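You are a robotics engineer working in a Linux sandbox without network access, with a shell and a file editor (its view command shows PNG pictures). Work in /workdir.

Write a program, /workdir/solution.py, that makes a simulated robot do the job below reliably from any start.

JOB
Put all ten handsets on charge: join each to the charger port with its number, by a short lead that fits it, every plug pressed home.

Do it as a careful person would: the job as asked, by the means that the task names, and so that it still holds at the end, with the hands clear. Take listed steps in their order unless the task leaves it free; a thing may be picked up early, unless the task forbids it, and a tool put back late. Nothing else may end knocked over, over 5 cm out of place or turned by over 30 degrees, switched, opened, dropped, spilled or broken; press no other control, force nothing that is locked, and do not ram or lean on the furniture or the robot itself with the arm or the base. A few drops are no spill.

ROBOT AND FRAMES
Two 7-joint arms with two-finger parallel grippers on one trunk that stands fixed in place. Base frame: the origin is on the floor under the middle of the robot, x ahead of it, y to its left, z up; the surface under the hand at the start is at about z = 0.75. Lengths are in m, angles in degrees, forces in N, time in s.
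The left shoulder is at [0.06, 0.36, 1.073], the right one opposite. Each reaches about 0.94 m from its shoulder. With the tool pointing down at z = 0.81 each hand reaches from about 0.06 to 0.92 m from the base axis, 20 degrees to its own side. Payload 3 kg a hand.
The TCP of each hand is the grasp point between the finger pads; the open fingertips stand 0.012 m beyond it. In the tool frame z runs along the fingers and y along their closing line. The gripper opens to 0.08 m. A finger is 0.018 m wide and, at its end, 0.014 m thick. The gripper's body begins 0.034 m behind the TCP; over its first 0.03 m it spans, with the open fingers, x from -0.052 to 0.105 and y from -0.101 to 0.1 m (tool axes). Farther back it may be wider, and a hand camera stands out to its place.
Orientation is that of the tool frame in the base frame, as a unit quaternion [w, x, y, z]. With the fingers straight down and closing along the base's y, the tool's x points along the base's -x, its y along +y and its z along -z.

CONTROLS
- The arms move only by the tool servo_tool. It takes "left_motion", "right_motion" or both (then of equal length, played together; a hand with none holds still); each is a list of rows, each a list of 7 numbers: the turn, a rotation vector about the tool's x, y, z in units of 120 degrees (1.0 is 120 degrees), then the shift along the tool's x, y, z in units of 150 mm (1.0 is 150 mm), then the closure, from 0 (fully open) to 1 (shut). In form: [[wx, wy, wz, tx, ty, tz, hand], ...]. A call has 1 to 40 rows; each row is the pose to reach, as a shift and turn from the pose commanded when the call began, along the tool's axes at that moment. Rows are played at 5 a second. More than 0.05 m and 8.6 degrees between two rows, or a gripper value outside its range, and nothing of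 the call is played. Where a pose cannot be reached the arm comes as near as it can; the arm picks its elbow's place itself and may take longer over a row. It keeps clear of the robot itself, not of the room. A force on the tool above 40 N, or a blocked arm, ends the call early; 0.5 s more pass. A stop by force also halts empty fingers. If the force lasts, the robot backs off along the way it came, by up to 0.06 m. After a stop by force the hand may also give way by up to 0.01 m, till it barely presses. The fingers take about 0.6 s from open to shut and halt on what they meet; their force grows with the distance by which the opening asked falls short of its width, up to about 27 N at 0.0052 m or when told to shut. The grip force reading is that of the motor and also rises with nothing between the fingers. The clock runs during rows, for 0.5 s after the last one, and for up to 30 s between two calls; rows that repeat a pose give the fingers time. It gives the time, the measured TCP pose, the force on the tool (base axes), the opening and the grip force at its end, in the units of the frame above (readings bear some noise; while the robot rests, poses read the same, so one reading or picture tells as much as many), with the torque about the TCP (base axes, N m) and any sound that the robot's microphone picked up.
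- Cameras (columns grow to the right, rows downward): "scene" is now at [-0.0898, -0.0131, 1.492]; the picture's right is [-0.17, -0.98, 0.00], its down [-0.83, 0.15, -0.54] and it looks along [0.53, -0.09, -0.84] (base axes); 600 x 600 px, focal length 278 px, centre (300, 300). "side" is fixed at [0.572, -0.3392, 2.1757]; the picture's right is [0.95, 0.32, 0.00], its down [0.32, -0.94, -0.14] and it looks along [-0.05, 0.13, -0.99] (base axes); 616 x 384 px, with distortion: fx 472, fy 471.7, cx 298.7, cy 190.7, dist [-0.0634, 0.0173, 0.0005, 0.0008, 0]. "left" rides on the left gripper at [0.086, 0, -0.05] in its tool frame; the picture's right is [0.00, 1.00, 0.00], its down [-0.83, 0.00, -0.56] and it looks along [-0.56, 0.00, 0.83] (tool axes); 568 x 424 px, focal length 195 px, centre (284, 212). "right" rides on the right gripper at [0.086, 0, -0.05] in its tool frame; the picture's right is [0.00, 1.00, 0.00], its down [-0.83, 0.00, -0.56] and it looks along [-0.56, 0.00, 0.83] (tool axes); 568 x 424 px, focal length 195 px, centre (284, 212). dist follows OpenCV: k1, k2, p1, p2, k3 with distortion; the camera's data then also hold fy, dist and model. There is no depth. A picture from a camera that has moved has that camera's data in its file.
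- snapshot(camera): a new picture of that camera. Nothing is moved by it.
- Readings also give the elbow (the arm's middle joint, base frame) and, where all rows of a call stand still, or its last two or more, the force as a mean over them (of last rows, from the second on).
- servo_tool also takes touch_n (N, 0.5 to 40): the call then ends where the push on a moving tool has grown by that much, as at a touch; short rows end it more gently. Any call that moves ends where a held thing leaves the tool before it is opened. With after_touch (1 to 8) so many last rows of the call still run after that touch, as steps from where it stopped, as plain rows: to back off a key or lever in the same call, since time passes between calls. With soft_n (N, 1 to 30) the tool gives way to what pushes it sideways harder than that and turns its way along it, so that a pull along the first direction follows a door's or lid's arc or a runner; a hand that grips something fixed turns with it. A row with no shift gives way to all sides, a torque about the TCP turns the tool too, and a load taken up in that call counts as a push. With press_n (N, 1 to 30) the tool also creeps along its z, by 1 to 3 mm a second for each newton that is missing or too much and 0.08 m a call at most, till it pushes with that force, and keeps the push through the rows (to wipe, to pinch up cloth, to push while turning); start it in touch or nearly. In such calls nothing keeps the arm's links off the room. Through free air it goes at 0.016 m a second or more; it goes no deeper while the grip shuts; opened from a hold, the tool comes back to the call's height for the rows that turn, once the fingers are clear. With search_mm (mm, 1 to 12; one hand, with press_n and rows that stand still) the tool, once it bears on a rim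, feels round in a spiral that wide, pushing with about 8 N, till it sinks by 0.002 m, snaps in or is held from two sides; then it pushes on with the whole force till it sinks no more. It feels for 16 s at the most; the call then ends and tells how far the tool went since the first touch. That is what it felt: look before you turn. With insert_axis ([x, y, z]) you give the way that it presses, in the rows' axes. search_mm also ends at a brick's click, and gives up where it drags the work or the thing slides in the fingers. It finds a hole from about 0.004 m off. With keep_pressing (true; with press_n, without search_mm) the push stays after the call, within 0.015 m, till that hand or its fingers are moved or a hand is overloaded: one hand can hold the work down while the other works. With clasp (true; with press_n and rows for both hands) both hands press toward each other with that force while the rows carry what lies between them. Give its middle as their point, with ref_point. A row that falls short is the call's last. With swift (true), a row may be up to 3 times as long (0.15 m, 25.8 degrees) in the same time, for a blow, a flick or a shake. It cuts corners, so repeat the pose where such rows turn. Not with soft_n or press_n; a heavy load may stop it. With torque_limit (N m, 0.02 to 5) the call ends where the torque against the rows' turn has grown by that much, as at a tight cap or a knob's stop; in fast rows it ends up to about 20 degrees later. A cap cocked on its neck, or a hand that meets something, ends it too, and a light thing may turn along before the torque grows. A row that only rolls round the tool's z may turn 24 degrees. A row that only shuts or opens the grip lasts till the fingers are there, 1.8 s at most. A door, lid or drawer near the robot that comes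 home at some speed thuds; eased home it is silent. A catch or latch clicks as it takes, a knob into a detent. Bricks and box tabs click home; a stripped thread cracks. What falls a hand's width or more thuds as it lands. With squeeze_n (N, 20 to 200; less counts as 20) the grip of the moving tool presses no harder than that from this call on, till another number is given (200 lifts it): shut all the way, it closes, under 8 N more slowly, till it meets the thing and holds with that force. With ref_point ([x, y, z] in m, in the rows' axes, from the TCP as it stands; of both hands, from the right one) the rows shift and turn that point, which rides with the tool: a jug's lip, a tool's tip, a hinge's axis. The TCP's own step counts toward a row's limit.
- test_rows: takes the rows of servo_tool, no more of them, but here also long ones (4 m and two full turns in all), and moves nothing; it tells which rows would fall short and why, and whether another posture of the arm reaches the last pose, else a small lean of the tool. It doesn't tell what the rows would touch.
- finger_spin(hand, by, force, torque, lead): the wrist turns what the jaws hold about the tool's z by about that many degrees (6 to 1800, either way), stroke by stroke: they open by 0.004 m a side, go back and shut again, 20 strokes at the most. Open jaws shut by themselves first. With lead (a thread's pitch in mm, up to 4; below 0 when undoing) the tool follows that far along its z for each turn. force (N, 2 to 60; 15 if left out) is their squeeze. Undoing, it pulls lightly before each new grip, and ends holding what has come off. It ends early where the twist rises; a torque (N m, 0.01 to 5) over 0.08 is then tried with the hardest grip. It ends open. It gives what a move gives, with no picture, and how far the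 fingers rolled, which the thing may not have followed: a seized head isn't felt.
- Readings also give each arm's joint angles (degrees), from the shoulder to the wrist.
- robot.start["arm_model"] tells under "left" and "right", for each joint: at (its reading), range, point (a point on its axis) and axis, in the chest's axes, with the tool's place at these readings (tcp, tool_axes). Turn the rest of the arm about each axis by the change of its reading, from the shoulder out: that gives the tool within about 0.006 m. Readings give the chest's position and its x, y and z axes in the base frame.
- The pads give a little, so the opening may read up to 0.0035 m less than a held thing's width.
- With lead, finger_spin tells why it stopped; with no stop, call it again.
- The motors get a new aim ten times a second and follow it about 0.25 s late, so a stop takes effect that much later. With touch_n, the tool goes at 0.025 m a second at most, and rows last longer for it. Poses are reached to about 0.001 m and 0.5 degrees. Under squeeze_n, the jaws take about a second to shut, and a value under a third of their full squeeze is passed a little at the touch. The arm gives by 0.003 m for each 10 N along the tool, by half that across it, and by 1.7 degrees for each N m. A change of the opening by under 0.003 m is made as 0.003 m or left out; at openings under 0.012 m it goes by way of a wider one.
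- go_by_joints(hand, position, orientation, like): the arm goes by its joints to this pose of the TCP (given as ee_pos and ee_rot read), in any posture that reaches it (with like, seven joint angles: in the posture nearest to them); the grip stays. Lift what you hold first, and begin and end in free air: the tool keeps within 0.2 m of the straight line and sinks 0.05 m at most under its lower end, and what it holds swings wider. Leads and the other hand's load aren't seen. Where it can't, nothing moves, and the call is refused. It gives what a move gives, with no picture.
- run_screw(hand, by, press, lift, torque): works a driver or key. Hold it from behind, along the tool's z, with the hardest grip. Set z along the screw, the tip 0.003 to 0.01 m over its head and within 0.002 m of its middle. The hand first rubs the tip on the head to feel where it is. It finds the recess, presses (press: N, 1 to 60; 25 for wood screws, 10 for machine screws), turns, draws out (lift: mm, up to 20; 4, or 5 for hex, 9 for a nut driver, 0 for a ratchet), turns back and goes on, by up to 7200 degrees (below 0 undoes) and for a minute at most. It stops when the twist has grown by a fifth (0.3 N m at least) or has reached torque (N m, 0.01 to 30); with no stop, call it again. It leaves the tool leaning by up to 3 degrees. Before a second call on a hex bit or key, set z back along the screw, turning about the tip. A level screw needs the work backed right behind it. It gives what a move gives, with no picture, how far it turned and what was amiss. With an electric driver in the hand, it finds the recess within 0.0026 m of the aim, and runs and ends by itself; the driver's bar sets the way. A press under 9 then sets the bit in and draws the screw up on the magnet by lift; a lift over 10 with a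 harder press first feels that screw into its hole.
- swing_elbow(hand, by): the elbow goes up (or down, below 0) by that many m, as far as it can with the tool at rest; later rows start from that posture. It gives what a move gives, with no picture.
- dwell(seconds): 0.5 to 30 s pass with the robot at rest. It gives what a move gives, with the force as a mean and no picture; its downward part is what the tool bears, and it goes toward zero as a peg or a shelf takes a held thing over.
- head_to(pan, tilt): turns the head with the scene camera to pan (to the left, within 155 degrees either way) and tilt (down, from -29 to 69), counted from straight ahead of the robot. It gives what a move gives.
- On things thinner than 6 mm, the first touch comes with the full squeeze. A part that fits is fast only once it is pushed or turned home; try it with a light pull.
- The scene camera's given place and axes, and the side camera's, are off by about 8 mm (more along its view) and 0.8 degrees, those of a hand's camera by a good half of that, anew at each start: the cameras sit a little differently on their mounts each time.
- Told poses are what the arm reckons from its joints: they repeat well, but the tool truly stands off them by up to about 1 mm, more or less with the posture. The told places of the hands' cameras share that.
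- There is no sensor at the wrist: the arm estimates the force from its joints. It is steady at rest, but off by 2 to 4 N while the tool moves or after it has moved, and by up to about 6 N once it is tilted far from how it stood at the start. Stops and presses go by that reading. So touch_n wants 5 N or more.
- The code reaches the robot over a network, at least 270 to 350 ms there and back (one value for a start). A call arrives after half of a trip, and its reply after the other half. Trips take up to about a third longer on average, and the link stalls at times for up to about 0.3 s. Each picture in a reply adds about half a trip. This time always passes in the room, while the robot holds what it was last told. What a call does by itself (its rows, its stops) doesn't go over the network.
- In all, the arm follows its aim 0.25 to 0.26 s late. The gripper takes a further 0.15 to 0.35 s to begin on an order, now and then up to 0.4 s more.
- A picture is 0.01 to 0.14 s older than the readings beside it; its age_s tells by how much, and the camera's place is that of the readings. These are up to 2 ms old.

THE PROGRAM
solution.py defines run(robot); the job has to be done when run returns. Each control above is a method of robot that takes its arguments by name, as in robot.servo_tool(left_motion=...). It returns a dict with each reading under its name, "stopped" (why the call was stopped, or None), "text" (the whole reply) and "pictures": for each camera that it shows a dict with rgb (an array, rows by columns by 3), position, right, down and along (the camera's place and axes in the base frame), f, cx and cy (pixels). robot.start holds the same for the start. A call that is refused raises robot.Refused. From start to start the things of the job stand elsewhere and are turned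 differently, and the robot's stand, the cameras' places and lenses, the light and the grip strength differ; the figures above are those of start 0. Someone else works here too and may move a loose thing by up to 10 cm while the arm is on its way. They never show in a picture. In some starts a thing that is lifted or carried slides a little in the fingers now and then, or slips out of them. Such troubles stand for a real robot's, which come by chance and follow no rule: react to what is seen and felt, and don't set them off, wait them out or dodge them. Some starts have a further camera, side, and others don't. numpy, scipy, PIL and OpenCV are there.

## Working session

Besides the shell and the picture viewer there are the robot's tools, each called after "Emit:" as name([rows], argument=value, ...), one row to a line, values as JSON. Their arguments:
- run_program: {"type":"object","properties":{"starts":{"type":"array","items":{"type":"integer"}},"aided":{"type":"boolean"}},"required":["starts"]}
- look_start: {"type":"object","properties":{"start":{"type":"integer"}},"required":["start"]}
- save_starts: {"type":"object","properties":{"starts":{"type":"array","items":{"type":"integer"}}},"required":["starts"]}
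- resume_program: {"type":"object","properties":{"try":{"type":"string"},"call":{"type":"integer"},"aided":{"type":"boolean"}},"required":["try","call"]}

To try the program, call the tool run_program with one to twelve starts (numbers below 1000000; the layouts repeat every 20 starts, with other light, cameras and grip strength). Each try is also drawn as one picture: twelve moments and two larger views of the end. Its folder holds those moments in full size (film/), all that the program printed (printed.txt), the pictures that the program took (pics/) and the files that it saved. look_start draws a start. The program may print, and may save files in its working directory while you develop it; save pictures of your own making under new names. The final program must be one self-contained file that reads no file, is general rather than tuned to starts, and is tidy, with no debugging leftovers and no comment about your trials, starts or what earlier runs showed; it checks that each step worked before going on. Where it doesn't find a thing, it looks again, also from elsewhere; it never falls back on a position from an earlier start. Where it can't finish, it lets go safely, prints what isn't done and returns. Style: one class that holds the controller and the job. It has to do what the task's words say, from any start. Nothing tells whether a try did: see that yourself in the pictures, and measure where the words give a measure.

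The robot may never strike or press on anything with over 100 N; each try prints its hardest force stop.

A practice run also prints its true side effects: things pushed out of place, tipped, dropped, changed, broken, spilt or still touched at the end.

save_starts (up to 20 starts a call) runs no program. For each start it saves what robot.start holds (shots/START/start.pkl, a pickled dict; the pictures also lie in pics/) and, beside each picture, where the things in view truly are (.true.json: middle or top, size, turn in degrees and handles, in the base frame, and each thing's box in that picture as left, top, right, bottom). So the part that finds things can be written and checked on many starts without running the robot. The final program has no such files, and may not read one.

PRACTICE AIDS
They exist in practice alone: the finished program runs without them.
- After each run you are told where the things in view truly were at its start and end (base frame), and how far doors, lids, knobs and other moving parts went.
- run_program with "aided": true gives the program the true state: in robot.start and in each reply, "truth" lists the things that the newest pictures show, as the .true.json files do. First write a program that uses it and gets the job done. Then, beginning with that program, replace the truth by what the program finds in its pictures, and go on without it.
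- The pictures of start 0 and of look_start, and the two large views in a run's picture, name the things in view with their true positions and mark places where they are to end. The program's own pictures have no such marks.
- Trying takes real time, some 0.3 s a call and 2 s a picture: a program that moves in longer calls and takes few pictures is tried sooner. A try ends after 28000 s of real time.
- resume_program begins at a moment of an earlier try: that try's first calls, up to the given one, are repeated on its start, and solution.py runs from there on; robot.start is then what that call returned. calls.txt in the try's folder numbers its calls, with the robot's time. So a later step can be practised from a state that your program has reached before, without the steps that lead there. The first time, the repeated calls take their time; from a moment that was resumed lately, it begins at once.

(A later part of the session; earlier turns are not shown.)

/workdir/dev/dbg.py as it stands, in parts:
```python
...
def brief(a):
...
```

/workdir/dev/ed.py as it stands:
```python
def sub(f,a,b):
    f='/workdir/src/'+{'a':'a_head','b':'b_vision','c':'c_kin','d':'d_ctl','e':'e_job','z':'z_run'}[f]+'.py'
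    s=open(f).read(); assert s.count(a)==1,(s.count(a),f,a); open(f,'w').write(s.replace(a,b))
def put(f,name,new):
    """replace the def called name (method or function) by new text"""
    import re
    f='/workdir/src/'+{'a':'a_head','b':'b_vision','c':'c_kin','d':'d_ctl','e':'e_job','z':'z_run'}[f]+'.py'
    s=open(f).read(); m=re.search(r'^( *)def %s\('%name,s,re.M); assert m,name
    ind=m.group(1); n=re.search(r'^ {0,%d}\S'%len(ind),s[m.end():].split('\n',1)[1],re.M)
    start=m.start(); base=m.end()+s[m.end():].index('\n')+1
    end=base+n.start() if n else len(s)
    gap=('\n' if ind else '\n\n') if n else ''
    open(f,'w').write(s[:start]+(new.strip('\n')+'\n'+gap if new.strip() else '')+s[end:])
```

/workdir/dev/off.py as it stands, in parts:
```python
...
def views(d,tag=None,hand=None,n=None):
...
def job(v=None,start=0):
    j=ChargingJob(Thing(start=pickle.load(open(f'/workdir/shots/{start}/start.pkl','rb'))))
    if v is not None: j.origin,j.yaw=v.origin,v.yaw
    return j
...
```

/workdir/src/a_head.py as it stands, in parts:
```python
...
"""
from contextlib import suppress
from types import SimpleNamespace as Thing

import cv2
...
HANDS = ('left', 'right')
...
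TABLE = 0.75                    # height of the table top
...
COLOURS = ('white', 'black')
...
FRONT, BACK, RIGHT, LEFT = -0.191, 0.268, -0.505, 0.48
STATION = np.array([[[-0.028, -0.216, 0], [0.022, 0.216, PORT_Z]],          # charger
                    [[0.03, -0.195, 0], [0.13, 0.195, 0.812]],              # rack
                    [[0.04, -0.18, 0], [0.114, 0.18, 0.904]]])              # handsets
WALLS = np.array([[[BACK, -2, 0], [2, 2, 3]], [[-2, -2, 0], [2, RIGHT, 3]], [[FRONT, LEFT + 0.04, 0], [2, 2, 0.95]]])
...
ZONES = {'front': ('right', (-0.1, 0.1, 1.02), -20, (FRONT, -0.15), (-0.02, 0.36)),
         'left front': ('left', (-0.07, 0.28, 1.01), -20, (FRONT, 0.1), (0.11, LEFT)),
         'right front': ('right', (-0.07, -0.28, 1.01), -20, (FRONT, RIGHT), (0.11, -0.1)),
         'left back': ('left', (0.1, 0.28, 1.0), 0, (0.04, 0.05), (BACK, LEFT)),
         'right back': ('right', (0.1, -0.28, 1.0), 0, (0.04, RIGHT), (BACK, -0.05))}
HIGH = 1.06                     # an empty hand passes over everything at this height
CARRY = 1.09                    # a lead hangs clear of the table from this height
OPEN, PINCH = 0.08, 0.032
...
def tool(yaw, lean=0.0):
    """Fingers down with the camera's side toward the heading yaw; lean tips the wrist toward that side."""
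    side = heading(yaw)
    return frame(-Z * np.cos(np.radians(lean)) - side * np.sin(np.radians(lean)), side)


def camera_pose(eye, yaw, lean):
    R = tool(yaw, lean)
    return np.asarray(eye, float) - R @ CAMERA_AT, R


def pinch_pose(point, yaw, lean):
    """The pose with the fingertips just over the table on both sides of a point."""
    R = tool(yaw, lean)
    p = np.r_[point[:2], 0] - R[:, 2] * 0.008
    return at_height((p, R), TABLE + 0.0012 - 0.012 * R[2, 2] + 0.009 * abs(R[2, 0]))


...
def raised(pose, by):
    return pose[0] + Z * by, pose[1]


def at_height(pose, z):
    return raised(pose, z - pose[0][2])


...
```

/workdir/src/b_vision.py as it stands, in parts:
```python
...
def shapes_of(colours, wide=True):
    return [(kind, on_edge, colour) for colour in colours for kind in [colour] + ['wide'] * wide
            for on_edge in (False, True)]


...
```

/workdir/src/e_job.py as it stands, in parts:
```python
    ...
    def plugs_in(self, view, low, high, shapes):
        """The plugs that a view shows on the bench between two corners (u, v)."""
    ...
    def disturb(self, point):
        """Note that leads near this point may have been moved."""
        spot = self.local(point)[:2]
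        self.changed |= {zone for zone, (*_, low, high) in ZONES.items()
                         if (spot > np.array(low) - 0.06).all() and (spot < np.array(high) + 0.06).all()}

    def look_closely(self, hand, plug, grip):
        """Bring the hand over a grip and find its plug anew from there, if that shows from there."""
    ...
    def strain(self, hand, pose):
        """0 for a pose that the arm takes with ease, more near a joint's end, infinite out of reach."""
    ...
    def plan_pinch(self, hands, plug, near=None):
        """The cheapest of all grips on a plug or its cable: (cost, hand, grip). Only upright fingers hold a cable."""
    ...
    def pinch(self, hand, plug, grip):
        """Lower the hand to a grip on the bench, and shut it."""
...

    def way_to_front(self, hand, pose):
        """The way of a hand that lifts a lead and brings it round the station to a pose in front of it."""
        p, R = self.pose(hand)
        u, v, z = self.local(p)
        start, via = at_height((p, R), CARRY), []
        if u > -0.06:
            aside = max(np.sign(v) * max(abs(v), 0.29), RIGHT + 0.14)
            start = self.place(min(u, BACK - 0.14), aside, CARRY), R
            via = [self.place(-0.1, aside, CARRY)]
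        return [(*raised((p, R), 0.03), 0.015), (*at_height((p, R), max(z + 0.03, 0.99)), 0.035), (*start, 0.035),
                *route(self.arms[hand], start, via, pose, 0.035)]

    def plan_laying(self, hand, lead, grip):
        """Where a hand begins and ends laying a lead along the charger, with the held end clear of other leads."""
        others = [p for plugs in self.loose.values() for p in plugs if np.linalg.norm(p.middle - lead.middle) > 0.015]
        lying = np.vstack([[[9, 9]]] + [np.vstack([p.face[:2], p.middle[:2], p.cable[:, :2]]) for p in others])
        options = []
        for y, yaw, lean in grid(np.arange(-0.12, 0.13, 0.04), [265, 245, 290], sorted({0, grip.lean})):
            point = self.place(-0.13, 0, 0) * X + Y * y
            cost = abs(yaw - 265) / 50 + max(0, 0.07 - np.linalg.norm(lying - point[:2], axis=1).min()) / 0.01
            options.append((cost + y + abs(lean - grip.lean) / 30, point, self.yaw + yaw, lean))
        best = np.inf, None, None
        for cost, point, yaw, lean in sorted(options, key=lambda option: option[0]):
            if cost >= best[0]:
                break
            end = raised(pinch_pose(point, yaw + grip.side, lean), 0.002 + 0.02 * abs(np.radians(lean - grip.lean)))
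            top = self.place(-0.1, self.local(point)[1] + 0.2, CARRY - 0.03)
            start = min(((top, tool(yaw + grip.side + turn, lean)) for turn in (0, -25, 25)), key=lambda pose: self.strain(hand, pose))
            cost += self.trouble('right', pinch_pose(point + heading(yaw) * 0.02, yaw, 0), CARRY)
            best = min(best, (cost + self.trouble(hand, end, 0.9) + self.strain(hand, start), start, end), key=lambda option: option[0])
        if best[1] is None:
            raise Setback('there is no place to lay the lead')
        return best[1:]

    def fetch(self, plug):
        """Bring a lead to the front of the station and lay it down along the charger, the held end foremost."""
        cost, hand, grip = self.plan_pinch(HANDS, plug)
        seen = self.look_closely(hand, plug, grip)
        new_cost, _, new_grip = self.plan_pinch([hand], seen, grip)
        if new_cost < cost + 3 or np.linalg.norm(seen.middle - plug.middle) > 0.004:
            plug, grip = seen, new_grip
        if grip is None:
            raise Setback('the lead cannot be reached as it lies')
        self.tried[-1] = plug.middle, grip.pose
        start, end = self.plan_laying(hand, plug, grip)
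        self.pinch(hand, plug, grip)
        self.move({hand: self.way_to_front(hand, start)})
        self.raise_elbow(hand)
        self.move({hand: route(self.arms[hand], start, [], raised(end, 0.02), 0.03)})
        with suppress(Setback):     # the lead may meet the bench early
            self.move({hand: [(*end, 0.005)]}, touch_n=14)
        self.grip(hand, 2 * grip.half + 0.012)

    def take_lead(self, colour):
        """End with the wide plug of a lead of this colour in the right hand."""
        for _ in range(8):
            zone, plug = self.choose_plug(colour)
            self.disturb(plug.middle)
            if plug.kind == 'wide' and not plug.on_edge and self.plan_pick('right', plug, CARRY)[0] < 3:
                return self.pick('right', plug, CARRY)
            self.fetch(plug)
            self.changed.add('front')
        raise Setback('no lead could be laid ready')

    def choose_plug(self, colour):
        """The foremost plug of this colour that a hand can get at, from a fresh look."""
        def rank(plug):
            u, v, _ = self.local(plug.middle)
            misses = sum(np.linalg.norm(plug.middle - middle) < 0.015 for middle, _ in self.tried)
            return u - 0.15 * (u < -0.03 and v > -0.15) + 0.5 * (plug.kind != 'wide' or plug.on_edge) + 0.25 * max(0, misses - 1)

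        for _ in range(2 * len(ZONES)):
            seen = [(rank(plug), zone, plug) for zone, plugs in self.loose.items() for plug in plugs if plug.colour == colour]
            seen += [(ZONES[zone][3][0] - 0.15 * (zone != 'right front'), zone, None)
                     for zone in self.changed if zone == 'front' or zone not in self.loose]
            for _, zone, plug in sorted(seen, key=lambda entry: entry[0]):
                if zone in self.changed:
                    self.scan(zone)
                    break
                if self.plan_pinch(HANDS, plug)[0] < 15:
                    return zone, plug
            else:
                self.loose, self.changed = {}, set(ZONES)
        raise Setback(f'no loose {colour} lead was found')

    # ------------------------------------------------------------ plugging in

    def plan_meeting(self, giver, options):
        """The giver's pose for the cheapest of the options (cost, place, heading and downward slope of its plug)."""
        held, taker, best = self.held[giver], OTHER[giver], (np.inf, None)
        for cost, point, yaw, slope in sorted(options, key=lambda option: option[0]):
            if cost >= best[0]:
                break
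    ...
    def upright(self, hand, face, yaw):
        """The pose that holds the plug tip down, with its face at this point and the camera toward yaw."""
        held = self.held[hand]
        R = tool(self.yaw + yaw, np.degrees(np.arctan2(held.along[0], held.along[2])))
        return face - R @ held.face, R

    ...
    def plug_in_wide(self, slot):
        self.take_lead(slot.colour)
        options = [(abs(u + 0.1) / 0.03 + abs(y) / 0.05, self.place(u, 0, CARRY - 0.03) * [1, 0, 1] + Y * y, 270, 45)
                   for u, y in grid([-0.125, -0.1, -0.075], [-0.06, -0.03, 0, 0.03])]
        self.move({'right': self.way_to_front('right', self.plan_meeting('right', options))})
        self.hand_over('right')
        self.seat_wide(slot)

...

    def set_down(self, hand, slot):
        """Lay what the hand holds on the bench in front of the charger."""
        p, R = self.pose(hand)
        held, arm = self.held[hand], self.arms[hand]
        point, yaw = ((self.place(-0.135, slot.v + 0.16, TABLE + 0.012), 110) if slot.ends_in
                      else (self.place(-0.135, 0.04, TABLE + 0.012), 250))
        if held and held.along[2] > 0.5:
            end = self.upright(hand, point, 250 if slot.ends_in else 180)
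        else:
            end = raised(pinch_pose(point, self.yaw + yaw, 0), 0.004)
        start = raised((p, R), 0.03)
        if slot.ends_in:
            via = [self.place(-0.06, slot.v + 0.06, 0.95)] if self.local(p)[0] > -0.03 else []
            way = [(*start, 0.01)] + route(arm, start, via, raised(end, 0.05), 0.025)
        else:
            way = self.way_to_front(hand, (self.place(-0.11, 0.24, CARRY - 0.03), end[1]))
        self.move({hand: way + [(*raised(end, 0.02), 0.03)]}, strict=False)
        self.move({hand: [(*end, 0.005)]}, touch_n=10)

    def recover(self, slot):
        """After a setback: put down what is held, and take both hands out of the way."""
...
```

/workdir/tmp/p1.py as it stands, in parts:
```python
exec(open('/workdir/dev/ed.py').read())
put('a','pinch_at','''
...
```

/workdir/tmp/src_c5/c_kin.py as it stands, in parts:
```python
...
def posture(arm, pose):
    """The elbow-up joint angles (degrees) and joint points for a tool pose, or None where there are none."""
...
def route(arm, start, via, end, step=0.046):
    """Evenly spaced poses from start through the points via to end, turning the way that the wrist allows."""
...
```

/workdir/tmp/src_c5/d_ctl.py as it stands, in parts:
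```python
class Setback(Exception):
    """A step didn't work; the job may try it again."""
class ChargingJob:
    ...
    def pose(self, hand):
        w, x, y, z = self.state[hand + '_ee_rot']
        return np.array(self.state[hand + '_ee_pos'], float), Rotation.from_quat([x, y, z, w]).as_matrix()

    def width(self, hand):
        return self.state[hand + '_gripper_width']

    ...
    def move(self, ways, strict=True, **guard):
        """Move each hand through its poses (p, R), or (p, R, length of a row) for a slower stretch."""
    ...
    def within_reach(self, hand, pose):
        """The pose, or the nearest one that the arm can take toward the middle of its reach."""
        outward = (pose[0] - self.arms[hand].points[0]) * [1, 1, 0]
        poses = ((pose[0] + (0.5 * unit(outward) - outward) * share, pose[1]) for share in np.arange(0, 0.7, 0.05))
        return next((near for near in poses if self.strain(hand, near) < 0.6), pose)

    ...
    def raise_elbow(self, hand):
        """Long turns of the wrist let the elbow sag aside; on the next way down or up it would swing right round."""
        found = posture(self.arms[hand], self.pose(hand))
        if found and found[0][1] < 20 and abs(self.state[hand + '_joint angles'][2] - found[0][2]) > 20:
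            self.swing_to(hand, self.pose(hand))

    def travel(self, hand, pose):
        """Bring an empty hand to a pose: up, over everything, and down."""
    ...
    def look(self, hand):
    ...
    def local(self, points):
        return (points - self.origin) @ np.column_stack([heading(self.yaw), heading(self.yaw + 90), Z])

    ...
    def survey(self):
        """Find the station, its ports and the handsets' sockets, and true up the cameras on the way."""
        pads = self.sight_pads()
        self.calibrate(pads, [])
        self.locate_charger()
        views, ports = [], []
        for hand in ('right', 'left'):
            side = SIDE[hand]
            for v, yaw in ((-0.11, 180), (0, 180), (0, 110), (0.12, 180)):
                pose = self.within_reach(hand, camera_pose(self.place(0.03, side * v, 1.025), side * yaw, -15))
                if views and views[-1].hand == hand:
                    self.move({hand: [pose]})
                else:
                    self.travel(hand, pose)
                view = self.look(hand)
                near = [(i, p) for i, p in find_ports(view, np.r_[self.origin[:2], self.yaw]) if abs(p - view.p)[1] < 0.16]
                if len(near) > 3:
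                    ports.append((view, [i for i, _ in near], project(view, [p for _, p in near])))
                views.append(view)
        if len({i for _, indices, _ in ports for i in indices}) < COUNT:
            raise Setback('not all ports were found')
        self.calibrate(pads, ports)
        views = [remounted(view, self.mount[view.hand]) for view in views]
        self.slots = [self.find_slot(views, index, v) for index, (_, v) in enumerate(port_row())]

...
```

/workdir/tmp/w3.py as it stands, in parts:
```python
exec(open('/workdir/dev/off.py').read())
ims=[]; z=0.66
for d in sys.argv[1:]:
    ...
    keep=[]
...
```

View /workdir/tmp/m.png

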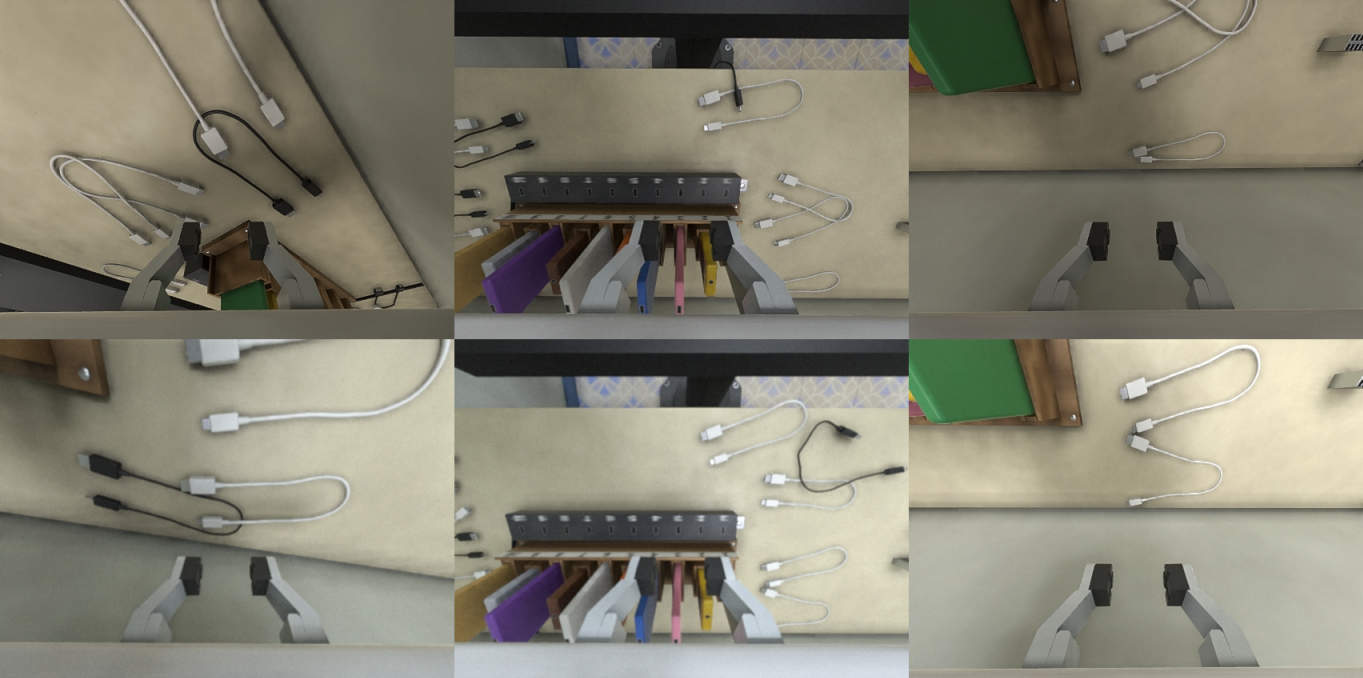

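```bash
cd /workdir; cat > tmp/w5.py <<'E'
exec(open('/workdir/dev/off.py').read())
j=job(None,1); j.origin=np.array([0.432,-0.153,0]); arm=j.arms['right']
print(arm.limits.T)
for yaw,lean in ((180,0),(90+30,0),(270,0)):
  print(yaw,lean)
  for z in (0.77,0.82,0.87,0.92,0.97,1.02,1.09):
    row=[]
    for r in (0.2,0.22,0.24,0.26,0.28,0.3,0.32,0.35):
        f=posture(arm,(np.array([0.06+r,-0.36,z]),tool(yaw,lean)))
        row.append('  --   ' if f is None else '%3d/%3d'%(f[0][3],f[0][1]))
    print(z,*row)
  break
E
python3 tmp/w5.py
```

```text
[[-164.  -99. -164.    6. -164.  -33. -209.]
 [ 164.   99.  164.  174.  164.  179.  119.]]
180 0
0.77 185/ 10 182/ 10 179/ 10 176/ 10 173/ 11 170/ 12 167/ 13 162/ 15
0.82 190/-16 186/-13 183/-10 180/ -7 176/ -5 173/ -2 169/  0 164/  2
0.87 192/-45 188/-36 184/-30 181/-25 177/-20 174/-16 170/-13 165/ -8
0.92 189/-63 186/-53 183/-46 179/-39 176/-33 172/-28 169/-24 164/-18
0.97 184/-71 181/-63 178/-55 176/-48 172/-43 169/-37 166/-32 161/-26
1.02 177/-73 175/-66 173/-60 170/-54 168/-48 165/-43 162/-38 157/-32
1.09 167/-72 165/-67 163/-62 161/-57 159/-52 157/-47 154/-43 150/-36
```

```bash
cd /workdir; cat > tmp/p2.py <<'E'
exec(open('/workdir/dev/ed.py').read())
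sub('a','from contextlib import suppress\n','from contextlib import suppress\nfrom itertools import takewhile\n')
sub('a','''                    [[0.03, -0.195, 0], [0.13, 0.195, 0.812]],              # rack
''','''                    [[0.025, -0.211, 0], [0.13, 0.211, 0.757]],             # rack's foot
                    [[0.03, -0.195, 0], [0.13, 0.195, 0.812]],              # rack
''')
sub('a','''HIGH = 1.06 ''','''STRIP = -0.115                  # the middle of the clear strip before the charger
HIGH = 1.06 ''')
sub('d',"self.move({hand: [pose]})\n                else","self.move({hand: [pose]}, strict=False)\n                else")
put('e','scan','''
    def scan(self, zone, search=0):
        """Look at a zone of the bench; each further search looks from somewhere else."""
        hand, (u, v, z), lean, low, high = ZONES[zone]
        eye = self.place(u + (0, 0.03, -0.02)[search], v + (0, -0.06, 0.06)[search], z)
        self.opening[hand] = PINCH
        self.travel(hand, self.within_reach(hand, camera_pose(eye, 180, lean)))
        self.loose[zone] = self.plugs_in(self.look(hand), low, high, shapes_of(COLOURS))
        self.changed.discard(zone)
        return self.loose[zone]
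''')
put('e','way_to_front','''
    def drawing_way(self, hand, length, slope):
        """The way that draws a lead out from among others, as far as the arm can follow it: away from the station's
        side, forward, and along its front. Lifted on the spot, a lead takes along those that lie across it."""
        p, R = self.pose(hand)
        u, v, z = self.local(p)
        lane = np.sign(v) * np.clip(abs(v), 0.31, 0.38)
        corners = [(u, lane), (STRIP, lane)] if u > 0.03 or u > -0.06 and abs(v) > 0.22 else [(STRIP, 0.8 * v)]
        corners = np.array([(u, v), *corners, (STRIP, -np.sign(v))])
        gone = np.r_[0, np.cumsum(np.linalg.norm(np.diff(corners, axis=0), axis=1))]
        poses = [(self.place(*(np.interp(s, gone, column) for column in corners.T), min(z + 0.035 + slope * s, CARRY)), R)
                 for s in np.arange(0, length, 0.03)]
        return [(*poses[0], 0.015), *takewhile(lambda pose: self.strain(hand, pose) < 0.8, poses[1:])]

    def carry_to_front(self, hand, pose):
        """Lift a lead and bring it round the station to a pose in front of it."""
        way = self.drawing_way(hand, 0.28, 0.9)
        u, v, _ = self.local(way[-1][0])
        start, via = at_height(way[-1], CARRY), []
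        if u > -0.06:
            aside = max(np.sign(v) * max(abs(v), 0.29), RIGHT + 0.14)
            start, via = (self.place(min(u, BACK - 0.14), aside, CARRY), start[1]), [self.place(STRIP, aside, CARRY)]
        way += [(*at_height(way[-1], max(way[-1][0][2], 0.99)), 0.035), (*start, 0.035)]
        self.move({hand: way + route(self.arms[hand], start, via, pose, 0.035)})
        self.raise_elbow(hand)
''')
put('e','fetch','''
    def fetch(self, plug):
        """Bring a lead by a plug to the front of the station and lay it down along the charger, that plug foremost.
        A lead that can only be had by its cable is just drawn some way along the bench."""
        cost, hand, grip = self.plan_pinch(HANDS, plug)
        seen = self.look_closely(hand, plug, grip)
        new_cost, _, new_grip = self.plan_pinch([hand], seen, grip)
        if new_cost < cost + 3 or np.linalg.norm(seen.middle - plug.middle) > 0.004:
            plug, grip = seen, new_grip
        if grip is None:
            raise Setback('the lead cannot be reached as it lies')
        self.pinch(hand, plug, grip)
        if self.width(hand) < 0.0045:
            self.move({hand: self.drawing_way(hand, 0.19, 0)}, strict=False)
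        else:
            start, end = self.plan_laying(hand, plug, grip)
            self.carry_to_front(hand, start)
            self.move({hand: route(self.arms[hand], start, [], raised(end, 0.02), 0.03)})
            with suppress(Setback):     # the lead may meet the bench early
                self.move({hand: [(*end, 0.005)]}, touch_n=14)
        self.grip(hand, self.width(hand) + 0.013)
        point = self.pose(hand)[0]
        self.disturb(point)
        self.scan(min(ZONES, key=lambda zone: np.linalg.norm(self.local(point) - ZONES[zone][1])))
''')
sub('e',"""            self.fetch(plug)
            self.changed.add('front')
""","""            self.fetch(plug)
""")
sub('e',"zone, plug = self.choose_plug(colour)","plug = self.choose_plug(colour)")
put('e','choose_plug','''
    def choose_plug(self, colour):
        """A plug of this colour that a hand can get at, from a fresh look. Leads before the charger come first,
        then those on its right, then those on its left, each from the front to the back."""
        def rank(plug):
            u, v, _ = self.local(plug.middle)
            misses = sum(np.linalg.norm(plug.middle - middle) < 0.015 for middle, _ in self.tried)
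            unready = plug.kind != 'wide' or plug.on_edge
            place = u - 0.4 + 0.2 * unready if u < 0 and -0.15 < v < 0.2 else u + 0.4 * (v > 0) + 0.8 * unready
            return place + 0.3 * max(0, misses - 1)

        for search in range(3):
            for _ in range(len(ZONES) + 1):
                seen = [(rank(plug), zone, plug) for zone, plugs in self.loose.items() for plug in plugs
                        if plug.colour == colour]
                seen += [(-1 if zone == 'front' else ZONES[zone][3][0] + 0.4 * ('left' in zone), zone, None)
                         for zone in self.changed if zone == 'front' or zone not in self.loose]
                for _, zone, plug in sorted(seen, key=lambda entry: entry[0]):
                    if zone in self.changed:
                        self.scan(zone, search)
                        break
                    if self.plan_pinch(HANDS, plug)[0] < 15 + 5 * search:
                        return plug
                else:
                    break
            self.loose, self.changed = {}, set(ZONES)
        raise Setback(f'no loose {colour} lead was found')
''')
sub('e',"""        self.move({'right': self.way_to_front('right', self.plan_meeting('right', options))})
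""","""        self.carry_to_front('right', self.plan_meeting('right', options))
""")
put('e','set_down','''
    def set_down(self, hand, slot):
        """Lay what the hand holds on the bench in front of the charger."""
        held, arm = self.held[hand], self.arms[hand]
        point, yaw = ((self.place(-0.125, slot.v + 0.15, TABLE + 0.012), 110) if slot.ends_in
                      else (self.place(STRIP, 0.04, TABLE + 0.012), 250))
        passed_on = held and held.along[2] > 0.5
        end = (self.upright(hand, point, 250 if slot.ends_in else 180) if passed_on
               else raised(pinch_pose(point, self.yaw + yaw, 0), 0.004))
        top = raised(end, 0.05) if slot.ends_in else (self.place(-0.1, 0.24, CARRY - 0.03), end[1])
        if passed_on or slot.ends_in:
            start = raised(self.pose(hand), 0.03)
            u, v, z = self.local(start[0])
            via = [self.place(-0.07, v + 0.04, max(z, 0.9))] if u > -0.04 else []
            self.move({hand: [(*start, 0.01)] + route(arm, start, via, top, 0.025)}, strict=False)
        else:
            self.carry_to_front(hand, top)
        self.move({hand: [(*raised(end, 0.02), 0.03)]}, strict=False)
        self.move({hand: [(*end, 0.005)]}, touch_n=10)
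''')
sub('e',"point = self.place(-0.13, 0, 0) * X + Y * y","point = self.place(-0.125, 0, 0) * X + Y * y")
E
python3 tmp/p2.py; grep -h -m2 "heard" runs/019_start3/calls.txt | head -3; python3 tmp/w3.py 021_start{1,4,6,8,10,11,14,15,16,17,18} ; python3 - <<'E'
exec(open('/workdir/dev/off.py').read())
for s in (1,4,6,8,10,11,14,15,16,17,18):
    V=views(f'021_start{s}','scan')[:5]; out=[]
    for v,zone in zip(V,('right back', 'right front', 'front', 'left front', 'left back')):
        j=job(v,s)
        for p in j.plugs_in(v,*ZONES[zone][3:],shapes_of(COLOURS)):
            u,w,_=j.local(p.middle)
            if -0.03<u<0.15 and abs(w)<0.24: out.append((zone,brief(p),round(u,3),round(w,3)))
    print(s,out)
E
```

```text
1 []
4 []
6 []
8 []
10 []
11 []
14 []
15 []
16 []
17 []
18 []
```

```bash
cd /workdir; ls; ls src dev; wc -l src/*.py
```

```text
__pycache__
dev
pics
runs
shots
solution.py
src
start0
tmp
dev:
base.py
cam.py
dbg.py
e1.py
e2.py
e3.py
e4.py
e5.py
e6.py
e7.py
ed.py
ins.py
j1.py
j2.py
j3.py
j4.py
kin.py
lg.sh
mk.sh
mont.py
off.py
s1.py
s2.py
show.py
x1.py
x2.py

src:
a_head.py
b_vision.py
c_kin.py
d_ctl.py
e_job.py
  167 src/a_head.py
  260 src/b_vision.py
   69 src/c_kin.py
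  234 src/d_ctl.py
  471 src/e_job.py
 1201 total
```

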